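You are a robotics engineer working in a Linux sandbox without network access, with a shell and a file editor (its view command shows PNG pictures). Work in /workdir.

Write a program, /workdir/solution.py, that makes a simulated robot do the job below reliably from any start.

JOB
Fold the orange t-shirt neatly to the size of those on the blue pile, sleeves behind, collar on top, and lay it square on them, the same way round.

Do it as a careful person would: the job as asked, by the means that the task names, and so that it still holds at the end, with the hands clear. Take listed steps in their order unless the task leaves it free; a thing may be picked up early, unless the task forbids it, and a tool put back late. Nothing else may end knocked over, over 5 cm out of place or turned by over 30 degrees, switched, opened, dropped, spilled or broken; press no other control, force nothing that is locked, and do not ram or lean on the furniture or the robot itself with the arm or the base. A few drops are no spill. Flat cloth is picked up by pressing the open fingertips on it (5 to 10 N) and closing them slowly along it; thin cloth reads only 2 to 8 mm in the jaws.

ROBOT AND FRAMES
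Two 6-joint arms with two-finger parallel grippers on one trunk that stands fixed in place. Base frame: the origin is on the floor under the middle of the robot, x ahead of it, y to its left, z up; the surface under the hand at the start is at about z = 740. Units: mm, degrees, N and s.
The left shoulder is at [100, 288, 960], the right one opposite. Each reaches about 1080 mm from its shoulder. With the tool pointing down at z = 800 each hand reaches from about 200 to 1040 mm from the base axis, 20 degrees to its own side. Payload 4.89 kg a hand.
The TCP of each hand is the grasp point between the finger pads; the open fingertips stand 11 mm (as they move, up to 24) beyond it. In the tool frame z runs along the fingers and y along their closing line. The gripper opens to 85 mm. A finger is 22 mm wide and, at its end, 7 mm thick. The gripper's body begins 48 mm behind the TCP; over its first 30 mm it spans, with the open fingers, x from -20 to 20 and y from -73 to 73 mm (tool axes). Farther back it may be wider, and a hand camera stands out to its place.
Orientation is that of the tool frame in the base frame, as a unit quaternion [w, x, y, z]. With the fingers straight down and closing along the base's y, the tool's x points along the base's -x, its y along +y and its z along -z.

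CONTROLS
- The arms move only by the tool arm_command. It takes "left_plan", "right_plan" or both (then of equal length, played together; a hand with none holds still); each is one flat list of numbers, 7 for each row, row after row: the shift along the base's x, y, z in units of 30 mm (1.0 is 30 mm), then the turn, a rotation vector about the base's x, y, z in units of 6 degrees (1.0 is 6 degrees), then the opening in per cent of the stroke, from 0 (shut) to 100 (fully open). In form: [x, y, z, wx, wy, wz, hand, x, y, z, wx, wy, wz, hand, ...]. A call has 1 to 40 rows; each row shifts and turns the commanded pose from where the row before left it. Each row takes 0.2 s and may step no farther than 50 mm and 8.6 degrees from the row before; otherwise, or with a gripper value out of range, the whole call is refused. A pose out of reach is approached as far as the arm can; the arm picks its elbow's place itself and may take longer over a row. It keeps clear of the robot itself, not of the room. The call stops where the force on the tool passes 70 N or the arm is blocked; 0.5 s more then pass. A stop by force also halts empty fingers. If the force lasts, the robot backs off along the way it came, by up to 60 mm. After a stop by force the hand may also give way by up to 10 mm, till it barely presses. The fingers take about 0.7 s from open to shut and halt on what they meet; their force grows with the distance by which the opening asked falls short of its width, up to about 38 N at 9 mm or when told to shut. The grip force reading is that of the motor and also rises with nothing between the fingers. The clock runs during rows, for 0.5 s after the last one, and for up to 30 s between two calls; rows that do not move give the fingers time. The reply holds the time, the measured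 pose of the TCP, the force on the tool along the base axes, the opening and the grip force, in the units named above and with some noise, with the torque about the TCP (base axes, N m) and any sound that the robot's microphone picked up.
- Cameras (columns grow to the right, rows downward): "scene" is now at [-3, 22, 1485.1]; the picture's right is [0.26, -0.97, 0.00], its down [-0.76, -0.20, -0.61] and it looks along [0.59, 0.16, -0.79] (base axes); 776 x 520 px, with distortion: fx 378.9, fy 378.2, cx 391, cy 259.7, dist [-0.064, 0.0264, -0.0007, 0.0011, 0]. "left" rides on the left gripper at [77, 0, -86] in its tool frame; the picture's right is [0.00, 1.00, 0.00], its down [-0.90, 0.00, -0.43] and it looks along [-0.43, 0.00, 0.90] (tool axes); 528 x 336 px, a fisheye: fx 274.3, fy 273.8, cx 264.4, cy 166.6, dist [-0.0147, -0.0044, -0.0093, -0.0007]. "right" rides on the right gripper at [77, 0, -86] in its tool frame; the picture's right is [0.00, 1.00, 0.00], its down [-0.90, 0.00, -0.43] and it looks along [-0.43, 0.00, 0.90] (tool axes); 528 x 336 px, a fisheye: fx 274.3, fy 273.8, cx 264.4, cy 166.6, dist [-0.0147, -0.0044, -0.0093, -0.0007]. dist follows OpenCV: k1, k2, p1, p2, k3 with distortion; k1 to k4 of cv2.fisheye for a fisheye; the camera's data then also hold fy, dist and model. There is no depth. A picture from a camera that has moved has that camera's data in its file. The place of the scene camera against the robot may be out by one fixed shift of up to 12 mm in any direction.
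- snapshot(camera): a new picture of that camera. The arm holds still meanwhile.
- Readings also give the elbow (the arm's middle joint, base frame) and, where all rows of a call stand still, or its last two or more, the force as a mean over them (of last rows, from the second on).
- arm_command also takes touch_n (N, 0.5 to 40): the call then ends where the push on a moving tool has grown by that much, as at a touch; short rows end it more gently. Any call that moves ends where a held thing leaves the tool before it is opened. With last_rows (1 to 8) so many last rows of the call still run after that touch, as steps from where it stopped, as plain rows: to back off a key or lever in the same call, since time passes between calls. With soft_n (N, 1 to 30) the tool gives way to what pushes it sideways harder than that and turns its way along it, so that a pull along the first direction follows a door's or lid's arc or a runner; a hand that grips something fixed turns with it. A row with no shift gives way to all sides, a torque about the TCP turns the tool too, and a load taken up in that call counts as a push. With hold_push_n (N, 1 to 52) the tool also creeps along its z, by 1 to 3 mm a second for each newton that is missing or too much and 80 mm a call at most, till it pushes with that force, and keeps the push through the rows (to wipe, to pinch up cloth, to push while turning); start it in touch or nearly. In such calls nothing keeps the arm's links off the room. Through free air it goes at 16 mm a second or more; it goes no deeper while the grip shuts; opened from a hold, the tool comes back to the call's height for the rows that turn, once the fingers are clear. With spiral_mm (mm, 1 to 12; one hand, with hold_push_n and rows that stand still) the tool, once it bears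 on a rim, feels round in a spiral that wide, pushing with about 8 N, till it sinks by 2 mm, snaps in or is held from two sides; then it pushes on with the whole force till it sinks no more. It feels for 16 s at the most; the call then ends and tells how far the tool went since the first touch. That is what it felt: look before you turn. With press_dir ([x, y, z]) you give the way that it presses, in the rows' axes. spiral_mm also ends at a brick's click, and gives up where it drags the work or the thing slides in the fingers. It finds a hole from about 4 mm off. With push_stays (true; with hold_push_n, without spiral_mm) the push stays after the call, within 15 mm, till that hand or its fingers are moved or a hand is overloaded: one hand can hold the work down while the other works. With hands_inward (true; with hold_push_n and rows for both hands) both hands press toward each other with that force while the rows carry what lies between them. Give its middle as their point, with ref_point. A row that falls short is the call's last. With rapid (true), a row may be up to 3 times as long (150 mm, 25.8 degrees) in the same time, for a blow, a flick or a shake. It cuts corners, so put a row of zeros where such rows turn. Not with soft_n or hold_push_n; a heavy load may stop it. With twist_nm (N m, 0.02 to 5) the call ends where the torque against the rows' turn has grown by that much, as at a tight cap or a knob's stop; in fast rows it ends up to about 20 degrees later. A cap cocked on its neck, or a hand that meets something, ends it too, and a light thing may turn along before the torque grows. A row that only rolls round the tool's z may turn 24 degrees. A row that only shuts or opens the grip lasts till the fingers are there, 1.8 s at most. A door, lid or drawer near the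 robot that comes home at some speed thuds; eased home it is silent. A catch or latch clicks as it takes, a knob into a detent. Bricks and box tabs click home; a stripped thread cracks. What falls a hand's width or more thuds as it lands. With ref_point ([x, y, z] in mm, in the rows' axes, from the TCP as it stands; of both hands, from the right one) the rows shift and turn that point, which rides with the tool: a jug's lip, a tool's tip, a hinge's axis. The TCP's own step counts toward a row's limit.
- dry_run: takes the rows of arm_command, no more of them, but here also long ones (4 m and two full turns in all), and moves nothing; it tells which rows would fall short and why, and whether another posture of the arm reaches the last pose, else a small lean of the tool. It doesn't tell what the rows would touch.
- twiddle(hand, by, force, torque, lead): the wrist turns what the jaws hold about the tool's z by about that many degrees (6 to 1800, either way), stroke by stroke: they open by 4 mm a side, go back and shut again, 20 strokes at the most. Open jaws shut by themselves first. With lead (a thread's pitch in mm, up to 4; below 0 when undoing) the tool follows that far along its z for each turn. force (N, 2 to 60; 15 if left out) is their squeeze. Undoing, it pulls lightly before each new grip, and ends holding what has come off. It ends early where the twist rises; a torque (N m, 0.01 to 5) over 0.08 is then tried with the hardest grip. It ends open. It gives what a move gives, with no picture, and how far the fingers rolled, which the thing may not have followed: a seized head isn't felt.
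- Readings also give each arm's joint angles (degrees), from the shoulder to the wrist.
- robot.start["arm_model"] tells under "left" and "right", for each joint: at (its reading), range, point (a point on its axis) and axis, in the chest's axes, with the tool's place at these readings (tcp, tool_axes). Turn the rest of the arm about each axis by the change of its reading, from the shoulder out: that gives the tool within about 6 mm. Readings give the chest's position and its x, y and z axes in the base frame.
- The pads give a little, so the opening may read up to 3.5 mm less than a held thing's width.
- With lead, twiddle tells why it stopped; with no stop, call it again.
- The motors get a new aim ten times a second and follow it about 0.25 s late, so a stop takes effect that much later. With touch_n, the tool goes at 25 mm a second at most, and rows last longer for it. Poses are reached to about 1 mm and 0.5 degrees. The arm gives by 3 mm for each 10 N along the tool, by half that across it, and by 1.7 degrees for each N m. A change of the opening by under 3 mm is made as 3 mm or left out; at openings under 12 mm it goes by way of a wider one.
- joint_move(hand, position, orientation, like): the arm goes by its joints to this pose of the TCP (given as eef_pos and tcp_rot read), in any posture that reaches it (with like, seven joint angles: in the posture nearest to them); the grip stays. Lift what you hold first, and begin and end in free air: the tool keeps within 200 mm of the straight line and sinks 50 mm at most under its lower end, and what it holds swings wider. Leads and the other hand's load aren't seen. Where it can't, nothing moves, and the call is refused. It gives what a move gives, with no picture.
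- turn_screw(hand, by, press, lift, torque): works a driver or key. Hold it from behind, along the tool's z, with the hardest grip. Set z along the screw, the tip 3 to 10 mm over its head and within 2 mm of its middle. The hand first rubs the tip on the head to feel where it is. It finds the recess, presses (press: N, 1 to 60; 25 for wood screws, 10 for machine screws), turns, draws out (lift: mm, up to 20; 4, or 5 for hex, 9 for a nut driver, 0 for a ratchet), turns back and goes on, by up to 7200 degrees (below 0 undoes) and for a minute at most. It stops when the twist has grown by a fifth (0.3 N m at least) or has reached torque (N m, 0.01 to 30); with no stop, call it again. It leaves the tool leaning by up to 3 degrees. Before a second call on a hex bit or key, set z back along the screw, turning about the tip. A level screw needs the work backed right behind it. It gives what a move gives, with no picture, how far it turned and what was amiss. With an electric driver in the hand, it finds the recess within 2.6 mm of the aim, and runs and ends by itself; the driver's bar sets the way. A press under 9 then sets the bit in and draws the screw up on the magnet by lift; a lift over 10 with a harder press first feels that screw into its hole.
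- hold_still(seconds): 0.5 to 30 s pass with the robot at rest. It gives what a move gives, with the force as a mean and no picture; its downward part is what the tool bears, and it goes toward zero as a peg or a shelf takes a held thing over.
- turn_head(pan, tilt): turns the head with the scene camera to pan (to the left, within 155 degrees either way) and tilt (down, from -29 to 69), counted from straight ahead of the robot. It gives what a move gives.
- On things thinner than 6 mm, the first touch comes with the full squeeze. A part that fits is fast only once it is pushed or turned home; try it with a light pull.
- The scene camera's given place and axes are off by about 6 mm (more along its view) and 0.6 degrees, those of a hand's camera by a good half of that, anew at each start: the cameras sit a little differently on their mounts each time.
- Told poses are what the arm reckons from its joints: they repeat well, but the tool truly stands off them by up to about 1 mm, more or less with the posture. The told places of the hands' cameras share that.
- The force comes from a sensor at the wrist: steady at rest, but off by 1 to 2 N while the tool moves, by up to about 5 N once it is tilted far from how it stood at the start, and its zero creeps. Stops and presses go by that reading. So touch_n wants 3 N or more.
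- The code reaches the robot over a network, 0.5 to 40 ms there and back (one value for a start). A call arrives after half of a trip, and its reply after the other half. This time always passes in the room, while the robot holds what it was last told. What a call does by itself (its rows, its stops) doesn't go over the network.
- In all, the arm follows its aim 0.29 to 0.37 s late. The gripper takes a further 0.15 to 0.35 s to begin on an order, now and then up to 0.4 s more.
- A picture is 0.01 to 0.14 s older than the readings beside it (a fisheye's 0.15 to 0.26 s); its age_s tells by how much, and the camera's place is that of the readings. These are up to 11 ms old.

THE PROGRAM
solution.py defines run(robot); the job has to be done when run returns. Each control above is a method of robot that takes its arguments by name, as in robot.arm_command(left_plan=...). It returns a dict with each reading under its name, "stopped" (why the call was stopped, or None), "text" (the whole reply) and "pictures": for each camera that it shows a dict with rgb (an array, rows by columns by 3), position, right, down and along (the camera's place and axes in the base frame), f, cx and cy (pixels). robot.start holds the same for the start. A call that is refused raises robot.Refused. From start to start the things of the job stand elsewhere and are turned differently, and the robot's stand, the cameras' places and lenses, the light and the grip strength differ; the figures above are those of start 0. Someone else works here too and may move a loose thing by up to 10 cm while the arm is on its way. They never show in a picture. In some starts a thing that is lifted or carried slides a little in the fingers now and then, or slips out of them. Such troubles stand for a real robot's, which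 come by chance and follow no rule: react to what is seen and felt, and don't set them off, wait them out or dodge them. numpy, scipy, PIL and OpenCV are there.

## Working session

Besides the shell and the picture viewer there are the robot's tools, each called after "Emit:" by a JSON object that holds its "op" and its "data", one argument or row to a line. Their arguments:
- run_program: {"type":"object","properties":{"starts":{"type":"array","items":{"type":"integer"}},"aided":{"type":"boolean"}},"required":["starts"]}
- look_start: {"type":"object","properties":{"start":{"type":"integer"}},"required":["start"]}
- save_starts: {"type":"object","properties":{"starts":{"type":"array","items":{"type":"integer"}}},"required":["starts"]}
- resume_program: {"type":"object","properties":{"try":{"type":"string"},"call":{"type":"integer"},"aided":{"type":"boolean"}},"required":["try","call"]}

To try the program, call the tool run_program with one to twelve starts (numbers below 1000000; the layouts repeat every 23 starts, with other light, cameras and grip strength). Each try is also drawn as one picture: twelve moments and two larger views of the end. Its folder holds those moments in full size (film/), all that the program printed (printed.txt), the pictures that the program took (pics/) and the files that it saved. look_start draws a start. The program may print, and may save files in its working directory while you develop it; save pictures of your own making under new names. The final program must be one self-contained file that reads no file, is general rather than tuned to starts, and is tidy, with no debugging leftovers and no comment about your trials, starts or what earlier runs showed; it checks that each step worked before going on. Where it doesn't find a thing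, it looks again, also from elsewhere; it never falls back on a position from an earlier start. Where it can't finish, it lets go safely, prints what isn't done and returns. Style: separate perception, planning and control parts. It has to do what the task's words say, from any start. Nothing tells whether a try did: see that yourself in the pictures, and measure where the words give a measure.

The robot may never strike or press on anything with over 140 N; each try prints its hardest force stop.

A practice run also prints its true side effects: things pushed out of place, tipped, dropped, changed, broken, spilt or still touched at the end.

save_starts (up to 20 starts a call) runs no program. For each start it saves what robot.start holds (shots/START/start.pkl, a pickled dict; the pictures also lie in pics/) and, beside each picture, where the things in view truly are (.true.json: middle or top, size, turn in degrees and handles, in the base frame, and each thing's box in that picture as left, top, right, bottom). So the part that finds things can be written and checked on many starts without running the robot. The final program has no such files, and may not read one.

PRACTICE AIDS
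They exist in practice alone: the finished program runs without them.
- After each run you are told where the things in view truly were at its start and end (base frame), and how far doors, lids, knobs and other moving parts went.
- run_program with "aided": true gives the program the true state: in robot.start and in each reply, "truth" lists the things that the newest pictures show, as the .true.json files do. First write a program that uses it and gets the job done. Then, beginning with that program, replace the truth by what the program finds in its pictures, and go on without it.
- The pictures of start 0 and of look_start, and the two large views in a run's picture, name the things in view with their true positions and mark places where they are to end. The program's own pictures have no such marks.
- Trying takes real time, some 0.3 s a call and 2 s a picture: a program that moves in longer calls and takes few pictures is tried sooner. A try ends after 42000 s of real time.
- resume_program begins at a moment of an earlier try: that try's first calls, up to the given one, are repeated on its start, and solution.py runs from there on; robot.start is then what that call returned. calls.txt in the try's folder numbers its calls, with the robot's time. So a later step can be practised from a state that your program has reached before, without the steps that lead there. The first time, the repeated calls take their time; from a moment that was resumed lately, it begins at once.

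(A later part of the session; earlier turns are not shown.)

```bash
cd /workdir && cat f/c_find.py f/d_plan.py
```

```text
def seam_depth(view, frame, seam):
    """How much darker than both its sides a curved seam is, at the best place near where it is expected."""
    points, normals = frame.place(seam[0]), frame.direction(seam[1])
    shifts = frame.direction(np.stack(np.meshgrid(np.arange(-14, 15, 2.0), np.arange(-12, 13, 2.0)), -1).reshape(-1, 1, 2))
    depths = []
    for colours, _, _ in view.layers:
        shade = cv2.GaussianBlur(np.log(colours.sum(-1) + 20), (0, 0), 1.5 / view.cell)
        inner, on, outer = (view.at(points + shifts + offset * normals, shade) for offset in (-7, 0, 7))
        depths.append(np.percentile(np.minimum(inner, outer) - on, 40, axis=1).max())
    return float(max(depths))


def shows_front(view, shirt):
    """Whether the deep scoop of the collar's front lies on top."""
    return seam_depth(view, shirt, symmetric((24, 62), (45, 55), (63, 42), (75, 22), (80, 0))) > 0.014


def find_pile(pictures, table):
    """Roughly where the blue pile is, or None."""
    points = TopView(pictures, table, table, blue, PILE_HEIGHT, 4).blob()
    return points.mean(0) if len(points) * 4 ** 2 > 0.3 * PILE_TOP.prod() else None


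def measure_pile(picture, near, turn=None):
    """The pile's frame, or None if it is not seen clearly. Its collar tells the direction unless that is known."""
    view = TopView([picture], around(near, 270), None, blue, PILE_HEIGHT - 3, 1.5)
    points = view.blob(near)
    if len(points) < 500:
        return None
    middle, _, square = cv2.minAreaRect(points.astype(np.float32))
    turns = (square, square + 90) if turn is None else (turn + wrap(square - turn, 90),)
    pile, match = max((fit_outline(view, box(*PILE_TOP), Frame(middle, t), 21, 7.5) for t in turns),
                      key=lambda fit: fit[1])
    if turn is None:
        collar = symmetric((-105, 62), (-85, 56), (-72, 48), (-64, 40), (-50, 30), (-44, 15), (-43, 0))
        lead = seam_depth(view, pile, collar) - seam_depth(view, pile.moved(turn=180), collar)
        if abs(lead) < 0.012:
            return None
        pile = pile.moved(turn=180 * (lead < 0))
    return pile if match > 0.5 else None


def track_pile(pictures, pile):
    """The pile's frame, changed only if the pictures show clearly that it has been moved."""
    view = TopView(pictures, around(pile.origin, 300), None, blue, PILE_HEIGHT - 3, 2.5)
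    (moved, new), (_, old) = (fit_outline(view, box(*PILE_TOP), pile, *slack) for slack in ((112, 20), (7, 2.5)))
    return moved if new > max(old + 0.15, 0.45) else pile


def find_shirt(pictures, table):
    """Points all over the orange shirt, or None."""
    points = TopView(pictures, table, table, orange, 6, 3).blob()
    return points if 12000 < len(points) * 3 ** 2 < 260000 else None


def find_sleeves(view, laid, ends):
    """Each hand's sleeve tip and the way it points, in a shirt that two hands have laid down by two corners.

    laid points the way the hands went and ends are their last places. They held both sleeves, or a sleeve
    and the opposite corner of the hem. Returns None if the shirt looks like neither.
    """
    held = {hand: (ends[hand], laid.side(hand) * laid.axes[1]) for hand in HANDS}
    options = [(find_skirt(view, laid)[1], held)]
    for hand in HANDS:
        side = -laid.side(hand)
        sleeve, hem = mirror(SLEEVE_TIP, -side), mirror(HEM, side)
        turned = Frame((0, 0), angle(ends[OTHER[hand]] - ends[hand]) - angle(hem - sleeve))
        guess = Frame((ends["left"] + ends["right"]) / 2 - turned.place((sleeve + hem) / 2), turned.turn)
        line = [ARMPIT + (90, 0), ARMPIT, SLEEVE_END, SLEEVE_TIP, NECK, (12, 0), mirror(NECK)]
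        shirt, match = fit_outline(view, outline(mirror(line, side)[::side]), guess, 60, 20)
        loose = shirt.place(mirror(SLEEVE_TIP, side)), shirt.direction(mirror(heading(100), side))
        options.append((match, {**held, OTHER[hand]: loose}))
    match, sleeves = max(options, key=lambda option: option[0])
    return sleeves if match > 0.55 else None


def find_skirt(view, laid):
    """The shirt's frame, from its lower half, after it was laid down by both sleeves; and how well that fits."""
    return fit_outline(view, symmetric((LENGTH, 0), HEM, HEM - (170, 0)), laid.moved(SLEEVE_TIP[0], turn=180), 70, 15)


def find_collar(view, guess):
    """The shirt's frame, from its collar and shoulders, while the hem is still held up; and how well that fits."""
    return fit_outline(view, symmetric(0.6 * NECK + 0.4 * SLEEVE_TIP, NECK, (10, 25), (12, 0)), guess, 42, 5)


def find_halved(view, guess):
    """The shirt's frame, from the corners of the body folded in half; and how well that fits."""
    side = HEM[1] + 6
    fold, hem = symmetric((FOLD + 8, 0), (FOLD + 8, side), (FOLD - 26, side)), symmetric((54, side), (28, side))
    return fit_outline(view, (np.vstack([fold[0], hem[0]]), np.vstack([fold[1], hem[1]])), guess, 21, 7.5)


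def find_cuff(view, shirt, side):
    """A point on the outer edge of a sleeve, open or bunched, and that edge's normal; None if no sleeve stands out."""
    along = np.arange(100, 201, 5.0)
    line = np.column_stack([along, np.full_like(along, 230 * side)])
    offsets, clear = view.edges(shirt.place(line), np.tile(side * shirt.axes[1], (len(along), 1)), 50, 14)
    found = (clear > 0.4) & (offsets > -44)
    along, out = along[found], 230 + offsets[found]
    if len(along) < 7:
        return None
    middle = np.clip(160, along[3], along[-4])
    near = np.argsort(np.abs(along - middle))[:7]
    slope, there = np.polyfit(along[near] - middle, out[near], 1)
    return shirt.place((middle, side * there)), shirt.direction(unit((-np.clip(slope, -0.6, 0.4), side)))


def extent(points, frame):
    """The frame moved to the middle of a patch, and the patch's size (length, width)."""
    low, high = np.percentile(frame.local(points), (1.5, 98.5), axis=0)
    return frame.moved(*(low + high) / 2), (high - low) / 0.97


# ---------------------------------------------------------------- Planning

def shoulder(hand):
    return np.array([60.0, 420.0 * SIDE[hand], 960.0])


def bearing(hand, xy):
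    """The direction in which the arm reaches out to a place; as a yaw, the middle of the wrist's range."""
    return angle(np.asarray(xy)[:2] - shoulder(hand)[:2]) + 12 * SIDE[hand]


def tool_down(yaw=0.0, lean=(0.0, 0.0)):
    """Fingers down. At yaw 0 they close along y, the camera toward the robot; they point along lean (degrees)."""
    return (Rotation.from_rotvec([lean[1], -lean[0], 0], degrees=True)
            * Rotation.from_euler("z", yaw, degrees=True) * Rotation.from_quat([0, 1, 0, 0]))


class Pose:
    """The fingertips' place, the tool's yaw and lean, and the opening in mm (None: as it is)."""

    def __init__(self, tip, yaw, lean=(0.0, 0.0), opening=None):
        self.tip, self.yaw, self.lean, self.opening = np.array(tip, float), float(yaw), np.array(lean, float), opening

    def rotation(self):
        return tool_down(self.yaw, self.lean)

    def but(self, shift=(0, 0, 0), **changes):
        return Pose(**{**vars(self), "tip": self.tip + shift, **changes})


class Posture:
    """Where an arm's links stand, elbow up, for a pose of its tool. Its stretch spans upper arm and forearm."""

    def __init__(self, hand, pose):
        self.tip, self.axes = pose.tip, pose.rotation().as_matrix()
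        self.base, forward = shoulder(hand), self.axes[:, 2]
        self.wrist = self.tip - (242 + TIP) * forward
        reach = self.wrist - self.base
        swing = angle(reach) + SIDE[hand] * np.degrees(np.arcsin(min(134 / np.hypot(*reach[:2]), 1)))
        out, across = np.append(heading(swing), 0), np.append(heading(swing + 90), 0)
        self.knuckle = self.wrist - 100 * unit(np.cross(forward, across))
        ahead, up = (self.knuckle - self.base) @ out, self.knuckle[2] - self.base[2]
        self.stretch = np.hypot(ahead, up)
        rise = np.arctan2(up, ahead) + np.arccos(np.clip((425 ** 2 + self.stretch ** 2 - 392 ** 2) / (850 * self.stretch), -1, 1))
        self.elbow = self.base + 425 * (np.cos(rise) * out + [0, 0, np.sin(rise)])
        self.forearm_end = self.base + ahead * out + [0, 0, up]
        self.inset = -138 * SIDE[hand] * across

    def on_tool(self, x, y, z):
        return self.tip + self.axes @ [x, y, z - TIP]

    def rods(self, opening):
        """The arm and its gripper as rods (end, end, radius)."""
        tool = self.on_tool
        rods = [(self.base + self.inset, self.elbow + self.inset, 70), (self.elbow + self.inset, self.elbow, 75),
                (self.elbow, self.forearm_end, 52), (self.forearm_end, self.knuckle, 55), (self.knuckle, self.wrist, 55),
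                (self.wrist, tool(0, 0, -140), 50), (tool(0, 0, -140), tool(0, 0, -75), 40), (tool(60, 0, -105), tool(85, 0, -100), 30)]
        for side in (1, -1):
            pad = side * (opening / 2 + 5)
            rods += [(tool(0, pad, TIP - 10 - opening / 8), tool(0, pad, -20), 14), (tool(0, pad + 8 * side, -25), tool(0, 55 * side, -65), 22)]
        return rods

    def feasible(self):
        """Whether the arm gets there, with its camera clear of the table."""
        return 232 < self.stretch < 803 and self.on_tool(85, 0, -100)[2] > TABLE_Z + 45


def within_reach(hand, pose, limit=790):
    """The pose, leant outward or inward as far as the arm needs, and turned no farther than the wrist goes."""
    middle = bearing(hand, pose.tip)
    pose = pose.but(yaw=np.clip(pose.yaw, middle - 150, middle + 150))
    for _ in range(32):
        stretch = Posture(hand, pose).stretch
        if 240 < stretch < limit:
            break
        pose = pose.but(lean=pose.lean + heading(middle) * (3 if stretch > 500 else -3))
    return pose


def viewpoint(hand, xy, height):
    """A pose that has the hand's camera at that height over a place, or aimed at it from as near as it gets."""
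    inward = unit(shoulder(hand)[:2] - xy)
    for back in range(0, 600, 15):
        lean = np.degrees(np.arctan(-back * inward / height)) - (13, 0)
        camera = above(xy + back * inward - (15, 0), height)
        pose = Pose(camera - tool_down(0, lean).apply([77, 0, -86 - TIP]), 0, lean, 85.0)
        if Posture(hand, pose).stretch < 785:
            break
    return pose


def resting(hand):
    return Pose(above((520, 450 * SIDE[hand]), 320), 0)


def on_pile(pile, xy, margin=0.0):
    return (np.abs(pile.local(xy)) < PILE_SIZE / 2 + margin).all(-1)


def rim(pile):
    return pile.place(box(*PILE_SIZE)[0])


class Grip:
    """A pinch: the fingertips come down around centre and close along across.

    outward is the side of the gripped cloth that faces away from the other hand once it hangs.
    """
    thickness = base = scoop = 0.0
    yaw, spins = None, (0,)
    press, least = 7.0, 0.0  # the force on the cloth (N), and the least that the jaws should then read

    def approach(self, hand):
        """The pose in which the open fingers just touch, with the least lean that the arm allows."""
        middle = bearing(hand, self.centre) if self.yaw is None else self.yaw
        choices = product(self.spins, range(-39, 40, 3), range(-12, 13, 3))
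        for spin, sway, tilt in sorted(choices, key=lambda c: (c[0] / 4) ** 2 + c[1] ** 2 + 3 * (c[2] - self.scoop) ** 2):
            across = heading(angle(self.across) + spin)
            height = self.base + 2 + 0.2 * self.thickness + np.sin(np.radians(np.abs([sway, tilt]))) @ (11, self.opening / 2)
            pose = Pose(above(self.centre, height), middle + wrap(angle(across) + 90 - middle, 180),
                        sway * leftward(across) - tilt * across, self.opening)
            if Posture(hand, pose).feasible() and Posture(hand, pose.but((0, 0, 80))).feasible():
                return pose
        raise Setback("the cloth is out of the %s hand's reach" % hand)


class TipGrip(Grip):
    """A pinch around a tip of the cloth."""
    opening, spins = 40.0, range(-75, 91, 15)

    def __init__(self, tip, outward, base=0.0):
        self.outward, self.across, self.base = outward, leftward(outward), base
        self.centre = tip - 17 * outward

    @classmethod
    def farthest(cls, points, way, base=0.0):
        """The grip of the tip that lies farthest along a way."""
        depth = (points @ way).max() - points @ way
        tip = points[depth < 8].mean(0)
        near = points[(depth < 45) & (np.linalg.norm(points - tip, axis=1) < 70)]
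        return cls(tip, unit(tip - near.mean(0) + 2 * way) if len(near) else way, base)

    def aim(self, view):
        points = view.blob(self.centre)
        points = points[np.linalg.norm(points - self.centre, axis=1) < 60]
        if len(points) < 50 or ((points - self.centre) @ self.outward).max() > 55:
            raise Setback("the cloth's tip is not where it was")
        self.centre = self.farthest(points, self.outward).centre

    def deepen(self):
        pass


class EdgeGrip(Grip):
    """A pinch across an edge of the cloth: one finger comes down by gap beside it, the other by bite on it.

    across is that edge's normal. At a corner, end is the normal of the other edge, which is margin away.
    """

    def __init__(self, edge, across, end=None, margin=16.0, bite=24.0, gap=7.0, **more):
        self.edge, self.across, self.outward = edge, across, across
        self.end, self.margin, self.bite, self.gap = end, margin, bite, gap
        vars(self).update(more)

    @property
    def centre(self):
        return self.edge - self.across * (self.bite - self.gap) / 2

    @property
    def opening(self):
        return self.bite + self.gap

    def aim(self, view):
        def offset(point, normal):
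            offsets, clear = view.edges(point + np.outer([-6, 0, 6], leftward(normal)), np.array([normal] * 3), 22)
            return normal * np.median(offsets) * (np.median(clear) > 0.55)

        for _ in range(2):
            self.edge = self.edge + offset(self.edge, self.across)
            if self.end is not None:
                self.edge = self.edge + offset(self.edge - 0.8 * self.bite * self.across + self.margin * self.end, self.end)
        if view.at(self.edge - np.outer([10, 20, 30], self.across)).max() < -0.3:
            raise Setback("the cloth's edge is not where it was")

    def deepen(self):
        self.bite += 8


def choose_corner(points, hand, pile, hint):
    """The grip of a tip that stands out, on the hand's own side or near a hint, and off the pile if there is one."""
    middle = points.mean(0)
    offsets = points - middle
    score = np.linalg.norm(offsets, axis=1)
    score += 0.25 * SIDE[hand] * offsets[:, 1] if hint is None else -0.8 * np.linalg.norm(points - hint, axis=1)
    score -= 300 * on_pile(pile, points, 30) + 3 * np.maximum(np.linalg.norm(points - shoulder(hand)[:2], axis=1) - 990, 0)
    tip = points[score.argmax()]
    near = points[np.linalg.norm(points - tip, axis=1) < 60]
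    return TipGrip.farthest(near, unit(tip - middle), PILE_HEIGHT * on_pile(pile, tip, 5))


def pair(frame, yaws, along, height, span, lean=(0.0, 0.0)):
    """Poses of both hands, span apart across a frame."""
    return {hand: within_reach(hand, Pose(above(frame.place((along, frame.side(hand) * span / 2)), height), yaws[hand], lean))
            for hand in HANDS}


def together(poses):
    return {hand: [both[hand] for both in poses] for hand in HANDS}


class Layout:
    """Where the work is done: in a lane on the free side of the pile, which the lead hand works on."""

    def __init__(self, table, pile, lead=None):
        self.table = table
        self.lead = lead or ("left" if pile.origin[1] < (table[2] + table[3]) / 2 else "right")
        self.other, self.free = OTHER[self.lead], SIDE[self.lead]
        self.pile_rim = rim(pile)
        self.y = self.free * max((self.free * self.pile_rim[:, 1]).max() + 285, 0)
        self.x = max(table[0] + 30, 425)
        # The last fold turns the shirt over, so it is laid out the opposite way to those on the pile.
        self.turn = 0 if pile.axes[0][0] < 0 else 180
        near, far = Frame((self.x, self.y), 180), Frame((self.x + 350, self.y), 0)
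        self.first_lay, self.second_lay = (near, far) if self.turn == 0 else (far, near)

    def rope(self, hand):
        """The way on which one hand lays the hanging shirt down across the lane, as (place, height)."""
        x = max(self.table[0] + 140, 570)
        way = ((-200, 600), (-185, 500), (170, 130), (330, 20)) if hand == self.lead else ((60, 600), (50, 500), (-120, 150), (-200, 20))
        return [(np.array([x, self.y + self.free * y]), height) for y, height in way]

    def landing(self, place):
        """How far short of a place the hanging shirt can be set down, to be drawn from there over the table."""
        way = np.arange(-170, -19, 10)
        ends = (place.place(np.column_stack([way, np.full_like(way, side)])) for side in (-150, 150))
        return min(way[np.all([inside(self.table, end, 15) for end in ends], 0)], default=-20)

    def folding_place(self):
        """The shirt's frame that keeps it on the table and off the pile, and asks the least of the arms."""
        corners = np.array([(-5, 60), (-5, 180), SLEEVE_TIP + (0, 15), SLEEVE_END + (10, 20), (330, 190)])
        corners = np.vstack([corners, mirror(corners)])
        # Along, to the side, and the reach that the arm has there without leaning; how much that counts.
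        tasks = np.array([(FOLD, 85, 880, 3), (155, 235, 900, 2), (150, -25, 900, 1), (325, 160, 880, 0.5), (-60, 160, 700, 0.3)])

        def cost(frame):
            places = frame.place(corners)
            total = 0.05 * (frame.turn - self.turn) ** 2 + 0.02 * abs(frame.origin[1] - self.y) + 1.5 * self.landing(frame)
            total += 10 * np.maximum(np.array(self.table)[[0, 2]] + 25 - places, 0).sum()
            total += 10 * np.maximum(places + 25 - np.array(self.table)[[1, 3]], 0).sum()
            pile = frame.local(self.pile_rim)
            needed = np.interp(pile[:, 0], [-220, -120, -20, 220, 260, 350, 400], [0, 200, 280, 285, 220, 220, 0])
            total += 10 * max((needed - np.abs(pile[:, 1])).max(), 0)
            for hand in HANDS:
                hands = frame.place(mirror(tasks[:, :2], frame.side(hand)))
                reach = np.linalg.norm(hands - shoulder(hand)[:2], axis=1)
                total += (np.maximum(reach - tasks[:, 2], 0) + np.maximum(385 - reach, 0) + np.maximum(385 - hands[:, 0], 0)) @ tasks[:, 3]
            return total

        start = self.x + (0 if self.turn == 0 else 300)
        choices = product(range(-20, 181, 20), range(-100, 61, 20), range(-20, 21, 5))
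        return min((Frame((start + dx, self.y + self.free * dy), self.turn + turn) for dx, dy, turn in choices), key=cost)


def sleeve_pull(shirt, cuff):
    """The shift that takes a point of a bunched sleeve's edge out to where the cuff lies in a flat shirt."""
    along, left = shirt.local(cuff)
    short = np.interp(along, *np.transpose([SLEEVE_TIP, SLEEVE_END])) - abs(left)
    return shirt.direction((0, np.sign(left) * max(short - 6, 0)))


def side_fold(hand, start, shirt, grip, height, slant):
    """The arc that takes a pinched cuff over to the other side, and the way in which the hand then leaves.

    At its end the fingers point back by slant, so that the cuff falls flat.
    """
    side = shirt.side(hand)
    held = mirror(shirt.local(start.tip[:2] - grip.opening / 2 * grip.across), side)
    end = above(shirt.place((held[0], side * (2 * CREASE + 17 - held[1]))), height)
    onward = shirt.direction(mirror(shirt.axes @ grip.across))
    spin, rise = wrap(angle(onward) - angle(grip.across), 180), 0.31 * distance(start.tip, end)
    arc = []
    for t in np.linspace(0, np.pi, 7)[1:]:
        part = (1 - np.cos(t)) / 2
        tip = start.tip + (end - start.tip) * part + [0, 0, rise * np.sin(t)]
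        arc.append(within_reach(hand, Pose(tip, start.yaw + spin * t / np.pi, start.lean * (1 - part) - slant * part * onward)))
    return arc, onward


def stacking(pile, yaws, length, span, slant=0):
    """Poses that set the hanging package's collar end on the pile's and lower the rest along it.

    The fingers come to point back by slant, or by as much of it as the arms have room for.
    """
    hanging = length - 16
    start = -length / 2 - 17
    end = start + hanging
    lean = -slant * pile.axes[0]
    if slant > 0 and any(np.any(pose.lean != lean) for pose in pair(pile, yaws, end + 55, PILE_HEIGHT + 14, span, lean).values()):
        return stacking(pile, yaws, length, span, slant - 6)
    way = ((start - 15, length + 26, 0), (start - 3, hanging - 5, 0), (start + 0.4 * hanging, 0.68 * hanging, 0.3),
           (end - 35, 60, 0.7), (end - 3, 20, 1), (end + 22, 10 + slant / 8, 1))
    return [pair(pile, yaws, along, PILE_HEIGHT + height, span, part * lean) for along, height, part in way]


def stacking_place(table, pile, shirt):
    """The pile's frame, slid toward the robot and the folded shirt as far as both hands need to reach over it."""
    yaws = {hand: wrap(pile.turn, 180) - 90 * SIDE[hand] for hand in HANDS}
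    toward = np.sign([-pile.axes[0][0], pile.local(shirt.origin)[1]])
    best, least = pile, np.inf
    for slide in sorted(product(range(0, 241, 20), range(0, 181, 20)), key=sum):
        place = pile.moved(*toward * slide)
        overhang = table[0] - rim(place)[:, 0].min()
        cost = 0.5 * sum(slide) + 40 * np.count_nonzero(slide) + any(slide) * 0.25 * max(overhang, 0) ** 2
        if cost >= least or inside((-20, 280, -130, 130), shirt.local(rim(place))).any():
            continue
        cost += max(8 * max(np.linalg.norm(pose.lean) - easy, 0) + 1000 * (not Posture(hand, pose).feasible())
                    for both, easy in zip(stacking(place, yaws, 245, 185), (48, 42, 40, 30, 22, 20)) for hand, pose in both.items())
        if cost < least:
            best, least = place, cost
    return best


def push(pile, axis, by):
    """A hand, its poses and how far they slide the pile along one of its axes: by, or as much of it as the hand can."""
    way = pile.axes[axis] * np.sign(by)
    strokes = []
    for hand in HANDS:
        poses, done = [], 0.0
        yaw = bearing(hand, pile.origin) + wrap(angle(way) - bearing(hand, pile.origin), 180)
        for along in [-30, *np.linspace(0, abs(by), 6)]:
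            place = pile.origin + way * (along - PILE_SIZE[axis] / 2 - 9)
            options = (Pose(above(place, abs(lean) / 6 - 6), yaw, way * lean, 85.0) for lean in (21, 14, 28, 7, 0, -7, -14, -21))
            pose = next((p for p in options if Posture(hand, p).feasible() and Posture(hand, p.but((0, 0, 100))).feasible()), None)
            if pose is None:
                break
            poses.append(pose)
            done = max(along, 0)
        merit = done + sum(pose.lean @ way for pose in poses) / 10 - distance(pile.origin, shoulder(hand)) / 100
        strokes.append((merit, hand, poses, done * np.sign(by)))
    return max(strokes, key=lambda stroke: stroke[0])[1:]
```

```bash
cd /workdir && cat f/e_act.py f/z_debug.py
```

```text
# ---------------------------------------------------------------- Control

class Arms:
    """Moves both hands through poses, and takes pictures."""

    def __init__(self, robot):
        self.robot, self.reading = robot, robot.start
        self.opening = {hand: self.width(hand) if self.width(hand) > 15 else 0.0 for hand in HANDS}

    def width(self, hand):
        return self.reading[hand + "_gripper_width"]

    def force(self, hand):
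        return np.array(self.reading[hand + "_wrist_force"], float)

    def holds(self, hand):
        return self.opening[hand] == 0 and self.width(hand) > 0.6

    def pose(self, hand):
        w, x, y, z = self.reading[hand + "_tcp_rot"]
        rotation = Rotation.from_quat([x, y, z, w])
        forward = rotation.apply([0, 0, 1])
        tip = np.array(self.reading[hand + "_eef_pos"], float) + TIP * forward
        lean = unit(forward[:2]) * np.degrees(np.arccos(np.clip(-forward[2], -1, 1)))
        yaw = -(tool_down(0, lean).inv() * rotation).as_rotvec(degrees=True)[2]
        middle = bearing(hand, tip)
        return Pose(tip, middle + wrap(yaw - middle), lean)

    def move(self, paths, step=48.0, settle=0):
        """Takes the hands through lists of poses (None: stay), side by side, and tells whether they arrived."""
        paths = {hand: path if isinstance(path, list) else [path] for hand, path in paths.items()}
        now, rows = {hand: self.pose(hand) for hand in paths}, {hand: [] for hand in paths}
        for k in range(max(map(len, paths.values()))):
            goal = {hand: path[k] if k < len(path) and path[k] else now[hand] for hand, path in paths.items()}
            count = max(self._rows_needed(now[hand], goal[hand], step) for hand in paths)
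            for hand in paths:
                if goal[hand].opening is not None:
                    self.opening[hand] = goal[hand].opening
                rows[hand] += self._rows(now[hand], goal[hand], count, self.opening[hand])
            now = goal
        for hand in paths:
            rows[hand] += [[0.0] * 6 + rows[hand][-1][6:]] * settle
        for first in range(0, max(map(len, rows.values())), 40):
            plans = {hand + "_plan": np.ravel(rows[hand][first:first + 40]).tolist() for hand in rows}
            self.reading = self.robot.arm_command(rapid=step > 48, **plans)
            if self.reading["stopped"]:
                break
        return all(np.linalg.norm(self.pose(hand).tip - now[hand].tip) < 15 for hand in paths)

    @staticmethod
    def _rows_needed(a, b, step):
        tilt = np.linalg.norm(b.lean - a.lean)
        way = np.linalg.norm(b.tip - a.tip) + TIP * np.radians(tilt)
        turn = abs(b.yaw - a.yaw) * (1 + tilt / 400) + tilt
        return int(max(1, np.ceil(way / step), np.ceil(turn / (step / 5 if step > 48 else 8))))

    @staticmethod
    def _rows(a, b, count, opening):
        parts = np.linspace(0, 1, count + 1)
        turns = [tool_down(a.yaw + t * (b.yaw - a.yaw), a.lean + t * (b.lean - a.lean)) for t in parts]
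        places = [a.tip + t * (b.tip - a.tip) - TIP * turn.apply([0, 0, 1]) for t, turn in zip(parts, turns)]
        return [[*((places[i + 1] - places[i]) / 30), *((turns[i + 1] * turns[i].inv()).as_rotvec(degrees=True) / 6),
                 min(100.0, opening / 0.85)] for i in range(count)]

    def turn_head(self, pan, tilt):
        self.reading = self.robot.turn_head(pan=pan, tilt=tilt)

    def pictures(self, *cameras):
        bodies = [rod for hand in HANDS for rod in Posture(hand, self.pose(hand)).rods(self.width(hand))]
        return [dict(self.robot.snapshot(camera=name)["pictures"][name], bodies=bodies) for name in cameras]

    def look(self, places, height):
        """Pictures from the hands' cameras over the given places, the hands kept apart."""
        places = {hand: np.array(xy, float) for hand, xy in places.items()}
        if len(places) == 2:
            gap = max(270 - places["left"][1] + places["right"][1], 0)
            places = {hand: xy + (0, SIDE[hand] * gap / 2) for hand, xy in places.items()}
        self.move({hand: viewpoint(hand, xy, height) for hand, xy in places.items()}, 110, 1)
        return self.pictures(*places)


class Hands(Arms):
    """Pinches, carries and lets go of cloth."""

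    def __init__(self, robot):
        super().__init__(robot)
        self.twist = dict.fromkeys(HANDS, 0.0)

    def reach(self, paths, step=48.0, settle=0):
        """A move that has to arrive, and with whatever the hands hold."""
        holding = [hand for hand in HANDS if self.holds(hand)]
        arrived = self.move(paths, step, settle)
        for hand in holding:
            if self.opening[hand] == 0 and not self.holds(hand):
                raise Setback("the cloth slipped out of the %s hand" % hand)
        if not arrived:
            raise Setback("a hand did not get where it should")

    def pinch(self, grips, tries=3):
        """Aims each grip from just above it, presses the open fingertips on the cloth and closes them."""
        for deeper in range(tries):
            touch = {hand: grip.approach(hand) for hand, grip in grips.items()}
            self.reach({hand: pose.but((0, 0, 80)) for hand, pose in touch.items()}, 110, 1)
            for (hand, grip), picture in zip(grips.items(), self.pictures(*grips)):
                grip.aim(TopView([picture], around(grip.centre, 140), height=2 + grip.base + grip.thickness, cell=1.5))
                touch[hand] = within_reach(hand, touch[hand].but(tip=np.append(grip.centre, touch[hand].tip[2] - deeper)), 808)
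                self.twist[hand] = touch[hand].yaw - angle(grip.outward)
            idle = {hand: self.force(hand)[2] for hand in grips}
            self.reach({hand: [pose.but((0, 0, z)) for z in (44, 32, 20, 8, 0)] for hand, pose in touch.items()})
            rise = {hand: np.clip(0.3 * (self.force(hand)[2] - idle[hand] - grip.press), -2.5 - 0.2 * grip.thickness, 8)
                    for hand, grip in grips.items()}
            self.move({hand: self.pose(hand).but((0, 0, rise[hand]), opening=0.0) for hand in grips})
            if max(map(self.width, grips)) > 13:
                self.move({hand: self.pose(hand) for hand in grips})
            grips = {hand: grip for hand, grip in grips.items()
                     if not self.holds(hand) or (self.width(hand) < grip.least and deeper < tries - 1)}
            if not grips:
                return
            self.move({hand: [self.pose(hand).but(opening=30.0), self.pose(hand).but((0, 0, 60))] for hand in grips}, 60)
            for grip in grips.values():
                grip.deepen()
        raise Setback("the fingers did not get hold of the cloth")

    def release(self, ways, brush=0.0):
        """Opens the hands and takes them away and up; first, level, by brush, to stroke the cloth flat."""
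        paths = {}
        for hand, way in ways.items():
            pose = self.pose(hand)
            steps = ((brush / 2, 0), (brush, 0)) if brush else ((8, 12),)
            paths[hand] = [pose.but(opening=24.0)] + [within_reach(hand, pose.but((*(way * along), up)))
                                                      for along, up in (*steps, (brush + 12, 45), (brush + 12, 110))]
        self.move(paths)

    def facing(self, hand, outward):
        """The yaw that turns the outer side of the held cloth that way."""
        yaw = self.pose(hand).yaw
        return yaw + wrap(self.twist[hand] + angle(outward) - yaw)

    def yaws(self, frame):
        return {hand: self.facing(hand, frame.side(hand) * frame.axes[1]) for hand in HANDS}

    def span(self):
        return distance(self.pose("left").tip, self.pose("right").tip)

    def tension(self):
        """How hard the cloth draws the hands together, apart from the sensors' offset."""
        return (self.force("right") - self.force("left")) @ unit(self.pose("left").tip - self.pose("right").tip) / 2

    def tauten(self, poses):
        """Takes the hands apart through pairs of poses until the cloth between them is taut.

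        Returns how many steps that took and by how much the tension grew.
        """
        slack = self.tension()
        for steps, both in enumerate(poses, 1):
            self.reach(both)
            if self.tension() > slack + 0.7:
                break
        return steps, self.tension() - slack

    def hang(self, frame, along, height, span):
        """Lifts the cloth to hang across a frame. Returns the hands' yaws."""
        yaws = self.yaws(frame)
        top = pair(frame, yaws, along, height, span)
        now = {hand: self.pose(hand) for hand in HANDS}
        lifted = {hand: within_reach(hand, pose.but((*(0.3 * (top[hand].tip - pose.tip)[:2]), max(200 + TABLE_Z - pose.tip[2], 0))))
                  for hand, pose in now.items()}
        self.reach(together([lifted, top]), 80, 1)
        return yaws

    def lay(self, frame, length, span):
        """Spreads the hanging cloth until it is just taut and draws it down onto the table. Returns where the hands end."""
        yaws = self.hang(frame, -length - 50, length + 50, span)
        steps, tension = self.tauten([pair(frame, yaws, -length - 50, length + 50, span + 25 * k) for k in range(1, 8)])
        span += 25 * steps - np.clip(10 * (tension - 1.5), 0, 25)
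        way = ((-length - 35, length - 5), (-0.45 * length, 0.33 * length), (-50, 28), (0, 14))
        self.reach(together([pair(frame, yaws, along, height, span) for along, height in way]))
        return {hand: self.pose(hand).tip[:2] for hand in HANDS}




# ---- development only
import pickle, time, inspect
LIMIT = 2500
T0 = time.time(); DBG = open('debug.txt', 'w')
def dbg(*a): DBG.write(' '.join(map(str, a)) + '\n'); DBG.flush()
def fmt(x):
    if isinstance(x, Frame): return 'F(%.0f,%.0f,%.1f)' % (*x.origin, x.turn)
    if isinstance(x, np.ndarray): return str(x.round(1).tolist()).replace(' ', '') if x.size < 6 else 'pts%d@%s' % (len(x), fmt(x.mean(0)))
    if isinstance(x, (tuple, list)): return '(' + ','.join(map(fmt, x)) + ')'
    if isinstance(x, dict): return '{' + ','.join(k[0] + ':' + fmt(v) for k, v in x.items()) + '}'
    return '%.3g' % x if isinstance(x, float) else str(x)
def spy(name):
    f = globals()[name]
    def g(*a):
        r = f(*a); dbg('     ', name, fmt(r)); return r
    globals()[name] = g
for _n in 'find_table find_pile measure_pile find_sleeves find_skirt find_collar find_cuff find_halved extent stacking_place seam_depth'.split(): spy(_n)
_track = track_pile
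def track_pile(p, pile):
    r = _track(p, pile)
    if r is not pile: dbg('      PILE MOVED', fmt(pile), fmt(r)); print('PILE MOVED', fmt(pile), fmt(r))
    return r
def spy_aim(C):
    f = C.aim
    def aim(s, v):
        c = s.centre.copy(); f(s, v); dbg('      aim', fmt(c), fmt(s.centre - c))
    C.aim = aim
spy_aim(TipGrip); spy_aim(EdgeGrip)
_fp = Layout.folding_place
def _fp2(s): r = _fp(s); dbg('      folding_place', fmt(r)); return r
Layout.folding_place = _fp2
class Proxy:
    def __init__(s, robot): s.r, s.start, s.Refused, s.log, s.n, s.last = robot, robot.start, robot.Refused, [], 0, None
    def truth(s, r):
        T = r.get('truth'); T = (T['things'] if isinstance(T, dict) else T) or []
        for t in T:
            if 'orange' in t['name']:
                o = str(np.array(t['own_corners']).astype(int).tolist()).replace(' ', '') + ' neck %s top %s' % (t['neck'], t['top_z'])
                if o != s.last: dbg('      truth', o); s.last = o
    def take(s, r):
        s.n += 1; s.log.append({k: v for k, v in r.items() if k != 'pictures'}); A = Arms.__new__(Arms); A.reading = r
        tag = '/'.join([f.function for f in inspect.stack()[2:6] if f.function not in ('move', 'reach', 'attempt', 'run', '_run', '<dictcomp>')][:2][::-1])
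        def one(h):
            p = A.pose(h); return '| %s y%.0f l%.0f F%s w%s' % (p.tip.round().astype(int).tolist(), p.yaw, np.linalg.norm(p.lean), r[h + '_wrist_force'], r[h + '_gripper_width'])
        dbg('#%d %s t%s W%.0f' % (s.n, tag, r['time_s'], time.time() - T0), (r['stopped'] or '')[:120], *[one(h).replace(', ', ',') for h in HANDS]); return r
    def arm_command(s, **k): return s.take(s.r.arm_command(**k))
    def turn_head(s, **k): return s.take(s.r.turn_head(**k))
    def snapshot(s, camera):
        r = s.r.snapshot(camera=camera); s.n += 1; s.log.append(dict(snap=camera, truth=r.get('truth'))); s.truth(r)
        pickle.dump(s.log, open('log.pkl', 'wb')); return r
class Cut(Exception): pass
_attempt, _inspect = Job.attempt, Job.inspect
def attempt(s):
    if time.time() - T0 > LIMIT: raise Cut
    _attempt(s)
def sideview(s):
    h, lead, free = s.hands, s.layout.lead, s.layout.free
    p = Pose(above(s.pile.origin + (0, 215 * free), 100), -90 * free, (0, -38 * free), 85.0)
    h.move({s.layout.other: resting(s.layout.other), lead: [None, within_reach(lead, p.but((0, 60 * free, 120))), within_reach(lead, p)]}, 110, 1); h.pictures(lead)
    h.move({lead: [within_reach(lead, p.but((0, 60 * free, 120))), resting(lead)]}, 110)
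def inspect2(s):
    try: _inspect(s)
    finally: sideview(s)
Job.attempt, Job.inspect = attempt, inspect2
_run = run
def run(robot):
    p = Proxy(robot); _print = print
    globals()['print'] = lambda *a: (_print('#%d' % p.n, *a), dbg('>>>', *a))
    try: _run(p)
    except Cut: print('cut')
    pickle.dump(p.log, open('log.pkl', 'wb'))
```

```bash
cd /workdir && cat f/g_job.py
```

```text
# ---------------------------------------------------------------- The job

class Job:
    """The steps of the job. Each checks its result and raises Setback if the shirt has to be taken up anew."""

    def __init__(self, robot):
        self.hands = Hands(robot)
        self.table = self.pile = self.layout = None
        self.home = None  # where the pile stood before it was slid
        self.hint = None  # near which place the shirt is best taken up
        self.tangles = 0

    def attempt(self):
        if self.layout is None or not self.hands.holds(self.layout.lead):
            self.take_corner()
        self.take_opposite_corner()
        self.take_sleeves()
        self.take_hem()
        shirt, grips = self.take_cuffs(self.fold_in_half())
        self.fold_sides(shirt, grips)
        self.stack(shirt)
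        self.inspect()

    def view(self, pictures, height=2.0):
        """The shirt as the pictures show it. Notes it if they also show that the pile has been moved."""
        self.follow_pile(pictures)
        return TopView(pictures, self.table, self.table, orange, height)

    def follow_pile(self, pictures):
        if self.pile:
            self.place_pile(track_pile(pictures, self.pile))

    def place_pile(self, pile):
        self.pile, self.layout = pile, Layout(self.table, pile, self.layout and self.layout.lead)

    def survey(self):
        """Finds the table, the pile and the shirt, from further places if need be. Returns the last two."""
        pictures = []
        for pan, x, y in ((0, 620, 330), (25, 850, 400), (-25, 500, 200)):
            self.hands.turn_head(pan, 45)
            pictures += self.hands.look({hand: (x, y * SIDE[hand]) for hand in HANDS}, 540) + self.hands.pictures("scene")
            self.table = self.table or find_table(pictures)
            if self.table:
                pile, shirt = find_pile(pictures, self.table), find_shirt(pictures, self.table)
                if shirt is not None and (pile is not None or self.pile):
                    self.follow_pile(pictures)
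                    return pile, shirt
        raise Setback("the pile or the shirt is not to be seen")

    def measure_pile(self, near):
        """Looks at the pile from above, from other places too if need be."""
        hand = "left" if near[1] > (self.table[2] + self.table[3]) / 2 else "right"
        for shift, height in (((0, 0), 420), ((-50, 0), 340), ((40, 50 * SIDE[hand]), 500)):
            picture, = self.hands.look({hand: near + shift}, height)
            pile = measure_pile(picture, near, self.pile and self.pile.turn)
            if pile:
                return self.place_pile(pile)
        raise Setback("the pile is not seen clearly")

    def take_corner(self):
        hands = self.hands
        pile, shirt = self.survey()
        if self.pile is None:
            self.measure_pile(pile)
        lead, other = self.layout.lead, self.layout.other
        target = shirt.mean(0) if self.hint is None else (shirt.mean(0) + self.hint) / 2
        hands.move({other: resting(other), lead: viewpoint(lead, target, 420)}, 110, 1)
        points = self.view(hands.pictures(lead), 6).blob(shirt.mean(0))
        hint, self.hint = self.hint, None
        if len(points) < 1000:
            raise Setback("the shirt is not seen clearly")
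        hands.pinch({lead: choose_corner(points, lead, self.pile, hint)})

    def lay_rope(self, hand, watch):
        """Lets the shirt hang from one hand and lays it down at full length; the other hand goes to watch."""
        hands, way = self.hands, self.layout.rope(hand)
        yaw = hands.facing(hand, way[-1][0] - way[0][0])
        top, *down = [within_reach(hand, Pose(above(place, height), yaw)) for place, height in way]
        pose = hands.pose(hand)
        lifted = within_reach(hand, pose.but((0, 0, max(TABLE_Z + 250 - pose.tip[2], 0))))
        hands.reach({hand: [lifted, top], OTHER[hand]: [None, resting(OTHER[hand])]}, 80, 1)
        hands.reach({hand: down, OTHER[hand]: [None, None, watch]}, 48, 1)

    def take_opposite_corner(self):
        lead, other = self.layout.lead, self.layout.other
        way = np.array([0.0, SIDE[other]])
        self.lay_rope(lead, viewpoint(other, self.layout.rope(lead)[0][0] - 60 * way, 450))
        points = self.view(self.hands.pictures(other), 4).blob()
        if len(points) < 1000:
            points = self.view(self.hands.look({other: self.layout.rope(lead)[0][0]}, 540) + self.hands.pictures("scene"), 4).blob()
        if len(points) < 1000:
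            raise Setback("the shirt's far end is not to be seen")
        grip = TipGrip.farthest(points, way)
        if on_pile(self.pile, grip.centre, 25):
            raise Setback("the shirt's far end lies at the pile")
        if distance(grip.centre, self.hands.pose(lead).tip) < 370:
            self.hands.release({lead: -way})
            self.hint = grip.centre
            raise Setback("the shirt hung doubled")
        self.hands.pinch({other: grip})

    def take_sleeves(self):
        hands, lead, other, laid = self.hands, self.layout.lead, self.layout.other, self.layout.first_lay
        ends = hands.lay(laid, 320, min(hands.span() - 10, 490))
        hands.release({other: unit(laid.direction((1, laid.side(other))))})
        sleeves = find_sleeves(self.view(hands.look({other: laid.place((-190, 60 * laid.side(other)))}, 520)), laid, ends)
        if sleeves is None:
            self.tangles += 1
            if self.tangles % 2 == 0:
                hands.release({lead: unit(laid.direction((1, laid.side(lead))))})
                self.hint = ends[other]
            raise Setback("the shirt did not open out")
        if distance(sleeves[lead][0], ends[lead]) > 60:
            hands.release({lead: unit(laid.direction((1, laid.side(lead))))})
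        hands.pinch({hand: TipGrip(*sleeves[hand]) for hand in HANDS if not hands.holds(hand)})

    def take_hem(self):
        hands, laid = self.hands, self.layout.second_lay
        ends = hands.lay(laid, 360, 425)
        hands.release({hand: unit(laid.direction((1, laid.side(hand)))) for hand in HANDS})
        self.hint = ends[self.layout.lead]
        shirt, match = find_skirt(self.view(hands.look(dict.fromkeys(HANDS, laid.place((-220, 0))), 500)), laid)
        if match < 0.45:
            raise Setback("the shirt's hem does not lie flat")
        self.hint = None
        hands.pinch({hand: EdgeGrip(shirt.place(mirror(HEM - (16, 0), shirt.side(hand))), shirt.side(hand) * shirt.axes[1], shirt.axes[0])
                     for hand in HANDS})

    def fold_in_half(self):
        """Draws the shirt onto the table collar first and takes its hem back onto its shoulders. Returns the shirt's frame."""
        hands, place = self.hands, self.layout.folding_place()
        span, start = max(hands.span(), 320), self.layout.landing(place)
        yaws = hands.hang(place, start, LENGTH + 40, span)
        way = ((start + 20, LENGTH - 6), (start + 200, 325), (min(start + 375, 315), 200), (325, 200), (255, 170))
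        watch = {hand: within_reach(hand, pose.but(yaw=pose.yaw - 62 * place.side(hand), lean=(-9, -8 * SIDE[hand])))
                 for hand, pose in pair(place, yaws, 200, 155, span).items()}
        hands.reach(together([pair(place, yaws, along, height, span) for along, height in way] + [watch]), 48, 1)
        view = self.view(hands.pictures(*HANDS))
        collar, match = find_collar(view, place.moved(15))
        shirt = Frame(collar.origin, angle(place.place((325, 0)) - collar.origin)) if match > 0.5 else place.moved(15)
        yaws, end = hands.yaws(shirt), 2 * FOLD - LENGTH + 30
        hands.reach(together([pair(shirt, yaws, along, height, span) for along, height in ((end + 90, 120), (end + 25, 55), (end, 14))]))
        hands.release({hand: unit(shirt.direction((-1, 2 * shirt.side(hand)))) for hand in HANDS})
        if match > 0.5 and shows_front(view, collar):
            self.hint = shirt.place(mirror(SLEEVE_TIP, shirt.side(self.layout.other)))
            raise Setback("the shirt lies face up")
        self.hint = shirt.place(mirror(SLEEVE_TIP, shirt.side(self.layout.lead)))
        if match <= 0.5:
            raise Setback("the shirt's collar does not lie flat")
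        return shirt

    def take_cuffs(self, shirt):
        """Pinches both sleeves and pulls them out if they are bunched. Returns the shirt's frame and the grips."""
        hands = self.hands
        view = self.view(hands.look(dict.fromkeys(HANDS, shirt.place((130, 0))), 450))
        shirt, match = find_halved(view, shirt)
        cuffs = {hand: find_cuff(view, shirt, shirt.side(hand)) for hand in HANDS}
        if match < 0.35 or None in cuffs.values():
            raise Setback("the halved shirt does not lie flat")
        grips = {hand: EdgeGrip(*cuff) for hand, cuff in cuffs.items()}
        hands.pinch(grips)
        self.hint = None
        pulls = {hand: sleeve_pull(shirt, grip.edge) for hand, grip in grips.items()}
        steps = int(sum(map(np.linalg.norm, pulls.values())) / 12)
        if steps:
            hands.reach({hand: hands.pose(hand).but((0, 0, 8)) for hand in HANDS})
            hands.tauten([{hand: within_reach(hand, hands.pose(hand).but((*(part * pulls[hand]), 0)), 808) for hand in HANDS}
                          for part in np.linspace(0, 1, steps + 1)[1:]])
        return shirt, grips

    def fold_sides(self, shirt, grips):
        """One hand holds its cuff while the other takes its side over the middle; then the first follows."""
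        hands, lead, other = self.hands, self.layout.lead, self.layout.other
        for hand, height, slant in ((lead, 16, 0), (other, 25, 33)):
            arc, onward = side_fold(hand, hands.pose(hand), shirt, grips[hand], height, slant)
            hands.reach({hand: arc}, 60)
            hands.release({hand: onward}, 40)
            if hand == lead:
                hands.move({lead: viewpoint(lead, shirt.place((120, 430 * shirt.side(lead))), 420)}, 110)

    def slide_pile(self, goal, axes):
        """Pushes the pile to a place, along one of its axes after the other, with the open fingers low on its side."""
        hands = self.hands
        for axis in np.repeat(axes, 2):
            by = self.pile.local(goal)[axis]
            hand, poses, done = push(self.pile, axis, by)
            if abs(done) < 15:
                continue
            start, way = poses[0], self.pile.axes[axis]
            hands.move({OTHER[hand]: resting(OTHER[hand]), hand: [None, within_reach(hand, start.but((0, 0, 160)))]}, 110)
            hands.reach({hand: [start.but((0, 0, 45)), start]}, 24)
            if not hands.move({hand: poses[1:]}, 18):
                done += (hands.pose(hand).tip - poses[-1].tip)[:2] @ way
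            hands.move({hand: [within_reach(hand, hands.pose(hand).but((*(-np.sign(by) * away * way), up)))
                               for away, up in ((25, 6), (40, 160))]}, 60)
            self.place_pile(Frame(self.pile.origin + done * way, self.pile.turn))
        if distance(self.pile.origin, goal) > 30:
            raise Setback("the pile could not be slid")

    def stack(self, shirt):
        """Takes the package by its folded end and lays it over onto the pile, slid into reach if need be."""
        hands, lead, other = self.hands, self.layout.lead, self.layout.other
        self.measure_pile(self.pile.origin)
        goal = stacking_place(self.table, self.pile, shirt).origin
        if distance(goal, self.pile.origin) > 15:
            self.home = self.home or self.pile
            self.slide_pile(goal, (0, 1))
            self.measure_pile(self.pile.origin)
        hands.move({other: viewpoint(other, self.pile.origin, 420), lead: viewpoint(lead, shirt.place((130, 0)), 420)}, 110, 1)
        points = self.view(hands.pictures(lead, other), 10).blob(shirt.place((130, 0)))
        if len(points) < 1000:
            raise Setback("the folded shirt is not to be seen")
        package, (length, width) = extent(points, shirt)
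        if np.abs((length, width) - PILE_SIZE).max() > 28:
            raise Setback("the folded shirt measures %.0f by %.0f mm" % (length, width))
        fold = package.moved(length / 2)
        grips = {}
        for hand in HANDS:
            side = fold.side(hand)
            grips[hand] = EdgeGrip(fold.place((0, side * (width / 2 - 22))), fold.axes[0], side * fold.axes[1], 20, 24, 11,
                                   outward=side * fold.axes[1], thickness=8, scoop=9, yaw=-90 * SIDE[hand], press=10, least=2.2)
        hands.pinch(grips)
        span, yaws = hands.span(), hands.yaws(fold)
        lift = [pair(fold, yaws, along, height, span + wider) for along, height, wider in ((-15, 30, 3), (-80, 160, 10), (-190, length + 30, 16))]
        yaws, span = hands.yaws(self.pile), span + 18
        hands.reach(together(lift + stacking(self.pile, yaws, length, span)[:1]), 70, 1)
        self.follow_pile(hands.pictures(*HANDS))
        hands.reach(together(stacking(self.pile, yaws, length, span, 36)), 40)
        hands.release(dict.fromkeys(HANDS, self.pile.axes[0]), 30)

    def inspect(self):
        """Measures the shirt against the pile under it."""
        hands, lead, other = self.hands, self.layout.lead, self.layout.other
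        hands.move({lead: resting(lead), other: [None, viewpoint(other, self.pile.origin, 460)]}, 110, 1)
        points = TopView(hands.pictures(other), around(self.pile.origin, 350), self.table, orange, PILE_HEIGHT + 8).blob()
        if len(points) < 1000:
            raise Setback("the shirt is not on the pile")
        middle, size = extent(points, self.pile)
        off = np.abs(self.pile.local(middle.origin)) + np.abs(size - PILE_SIZE) / 2
        print("The shirt measures %.0f by %.0f mm and lies within %.0f mm of the pile's edges." % (*size, off.max()))
        if max(*np.abs(size - PILE_SIZE), *off) > 27:
            raise Setback("the shirt does not lie square on the pile")

    def recover(self, keep=True):
        """After a setback, leaves the shirt in the lead hand if that still holds it and may keep it, else on the table."""
        hands = self.hands
        holder = self.layout and next((hand for hand in (self.layout.lead, self.layout.other) if hands.holds(hand)), None)
        free = {hand: unit(shoulder(hand)[:2] - hands.pose(hand).tip[:2]) for hand in HANDS
                if hand != holder and (hands.opening[hand] == 0 or hands.pose(hand).tip[2] < TABLE_Z + 100)}
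        if free:
            hands.release(free)
        if holder and not (keep and holder == self.layout.lead):
            try:
                self.lay_rope(holder, None)
            except Setback as setback:
                print("Setback: %s." % setback)
            hands.release({holder: np.array([0.0, SIDE[holder]])})
            self.hint = self.layout.rope(holder)[0][0] + (0, 60 * self.layout.free)

    def leave(self):
        """Pushes the pile back to where it stood, and takes the hands away."""
        try:
            if self.home:
                self.slide_pile(self.home.origin, (1, 0))
        except Setback as setback:
            print("Not done: the pile is not back in its place, as %s." % setback)
        self.hands.move({hand: resting(hand) for hand in HANDS}, 110)


def run(robot):
    job = Job(robot)
    for tries_left in reversed(range(ATTEMPTS)):
        try:
            job.attempt()
            break
        except (Setback, robot.Refused) as setback:
            print("Setback: %s." % setback)
            job.recover(keep=tries_left > 0)
    else:
        print("Not done: the shirt does not lie folded on the pile.")
    job.leave()
```

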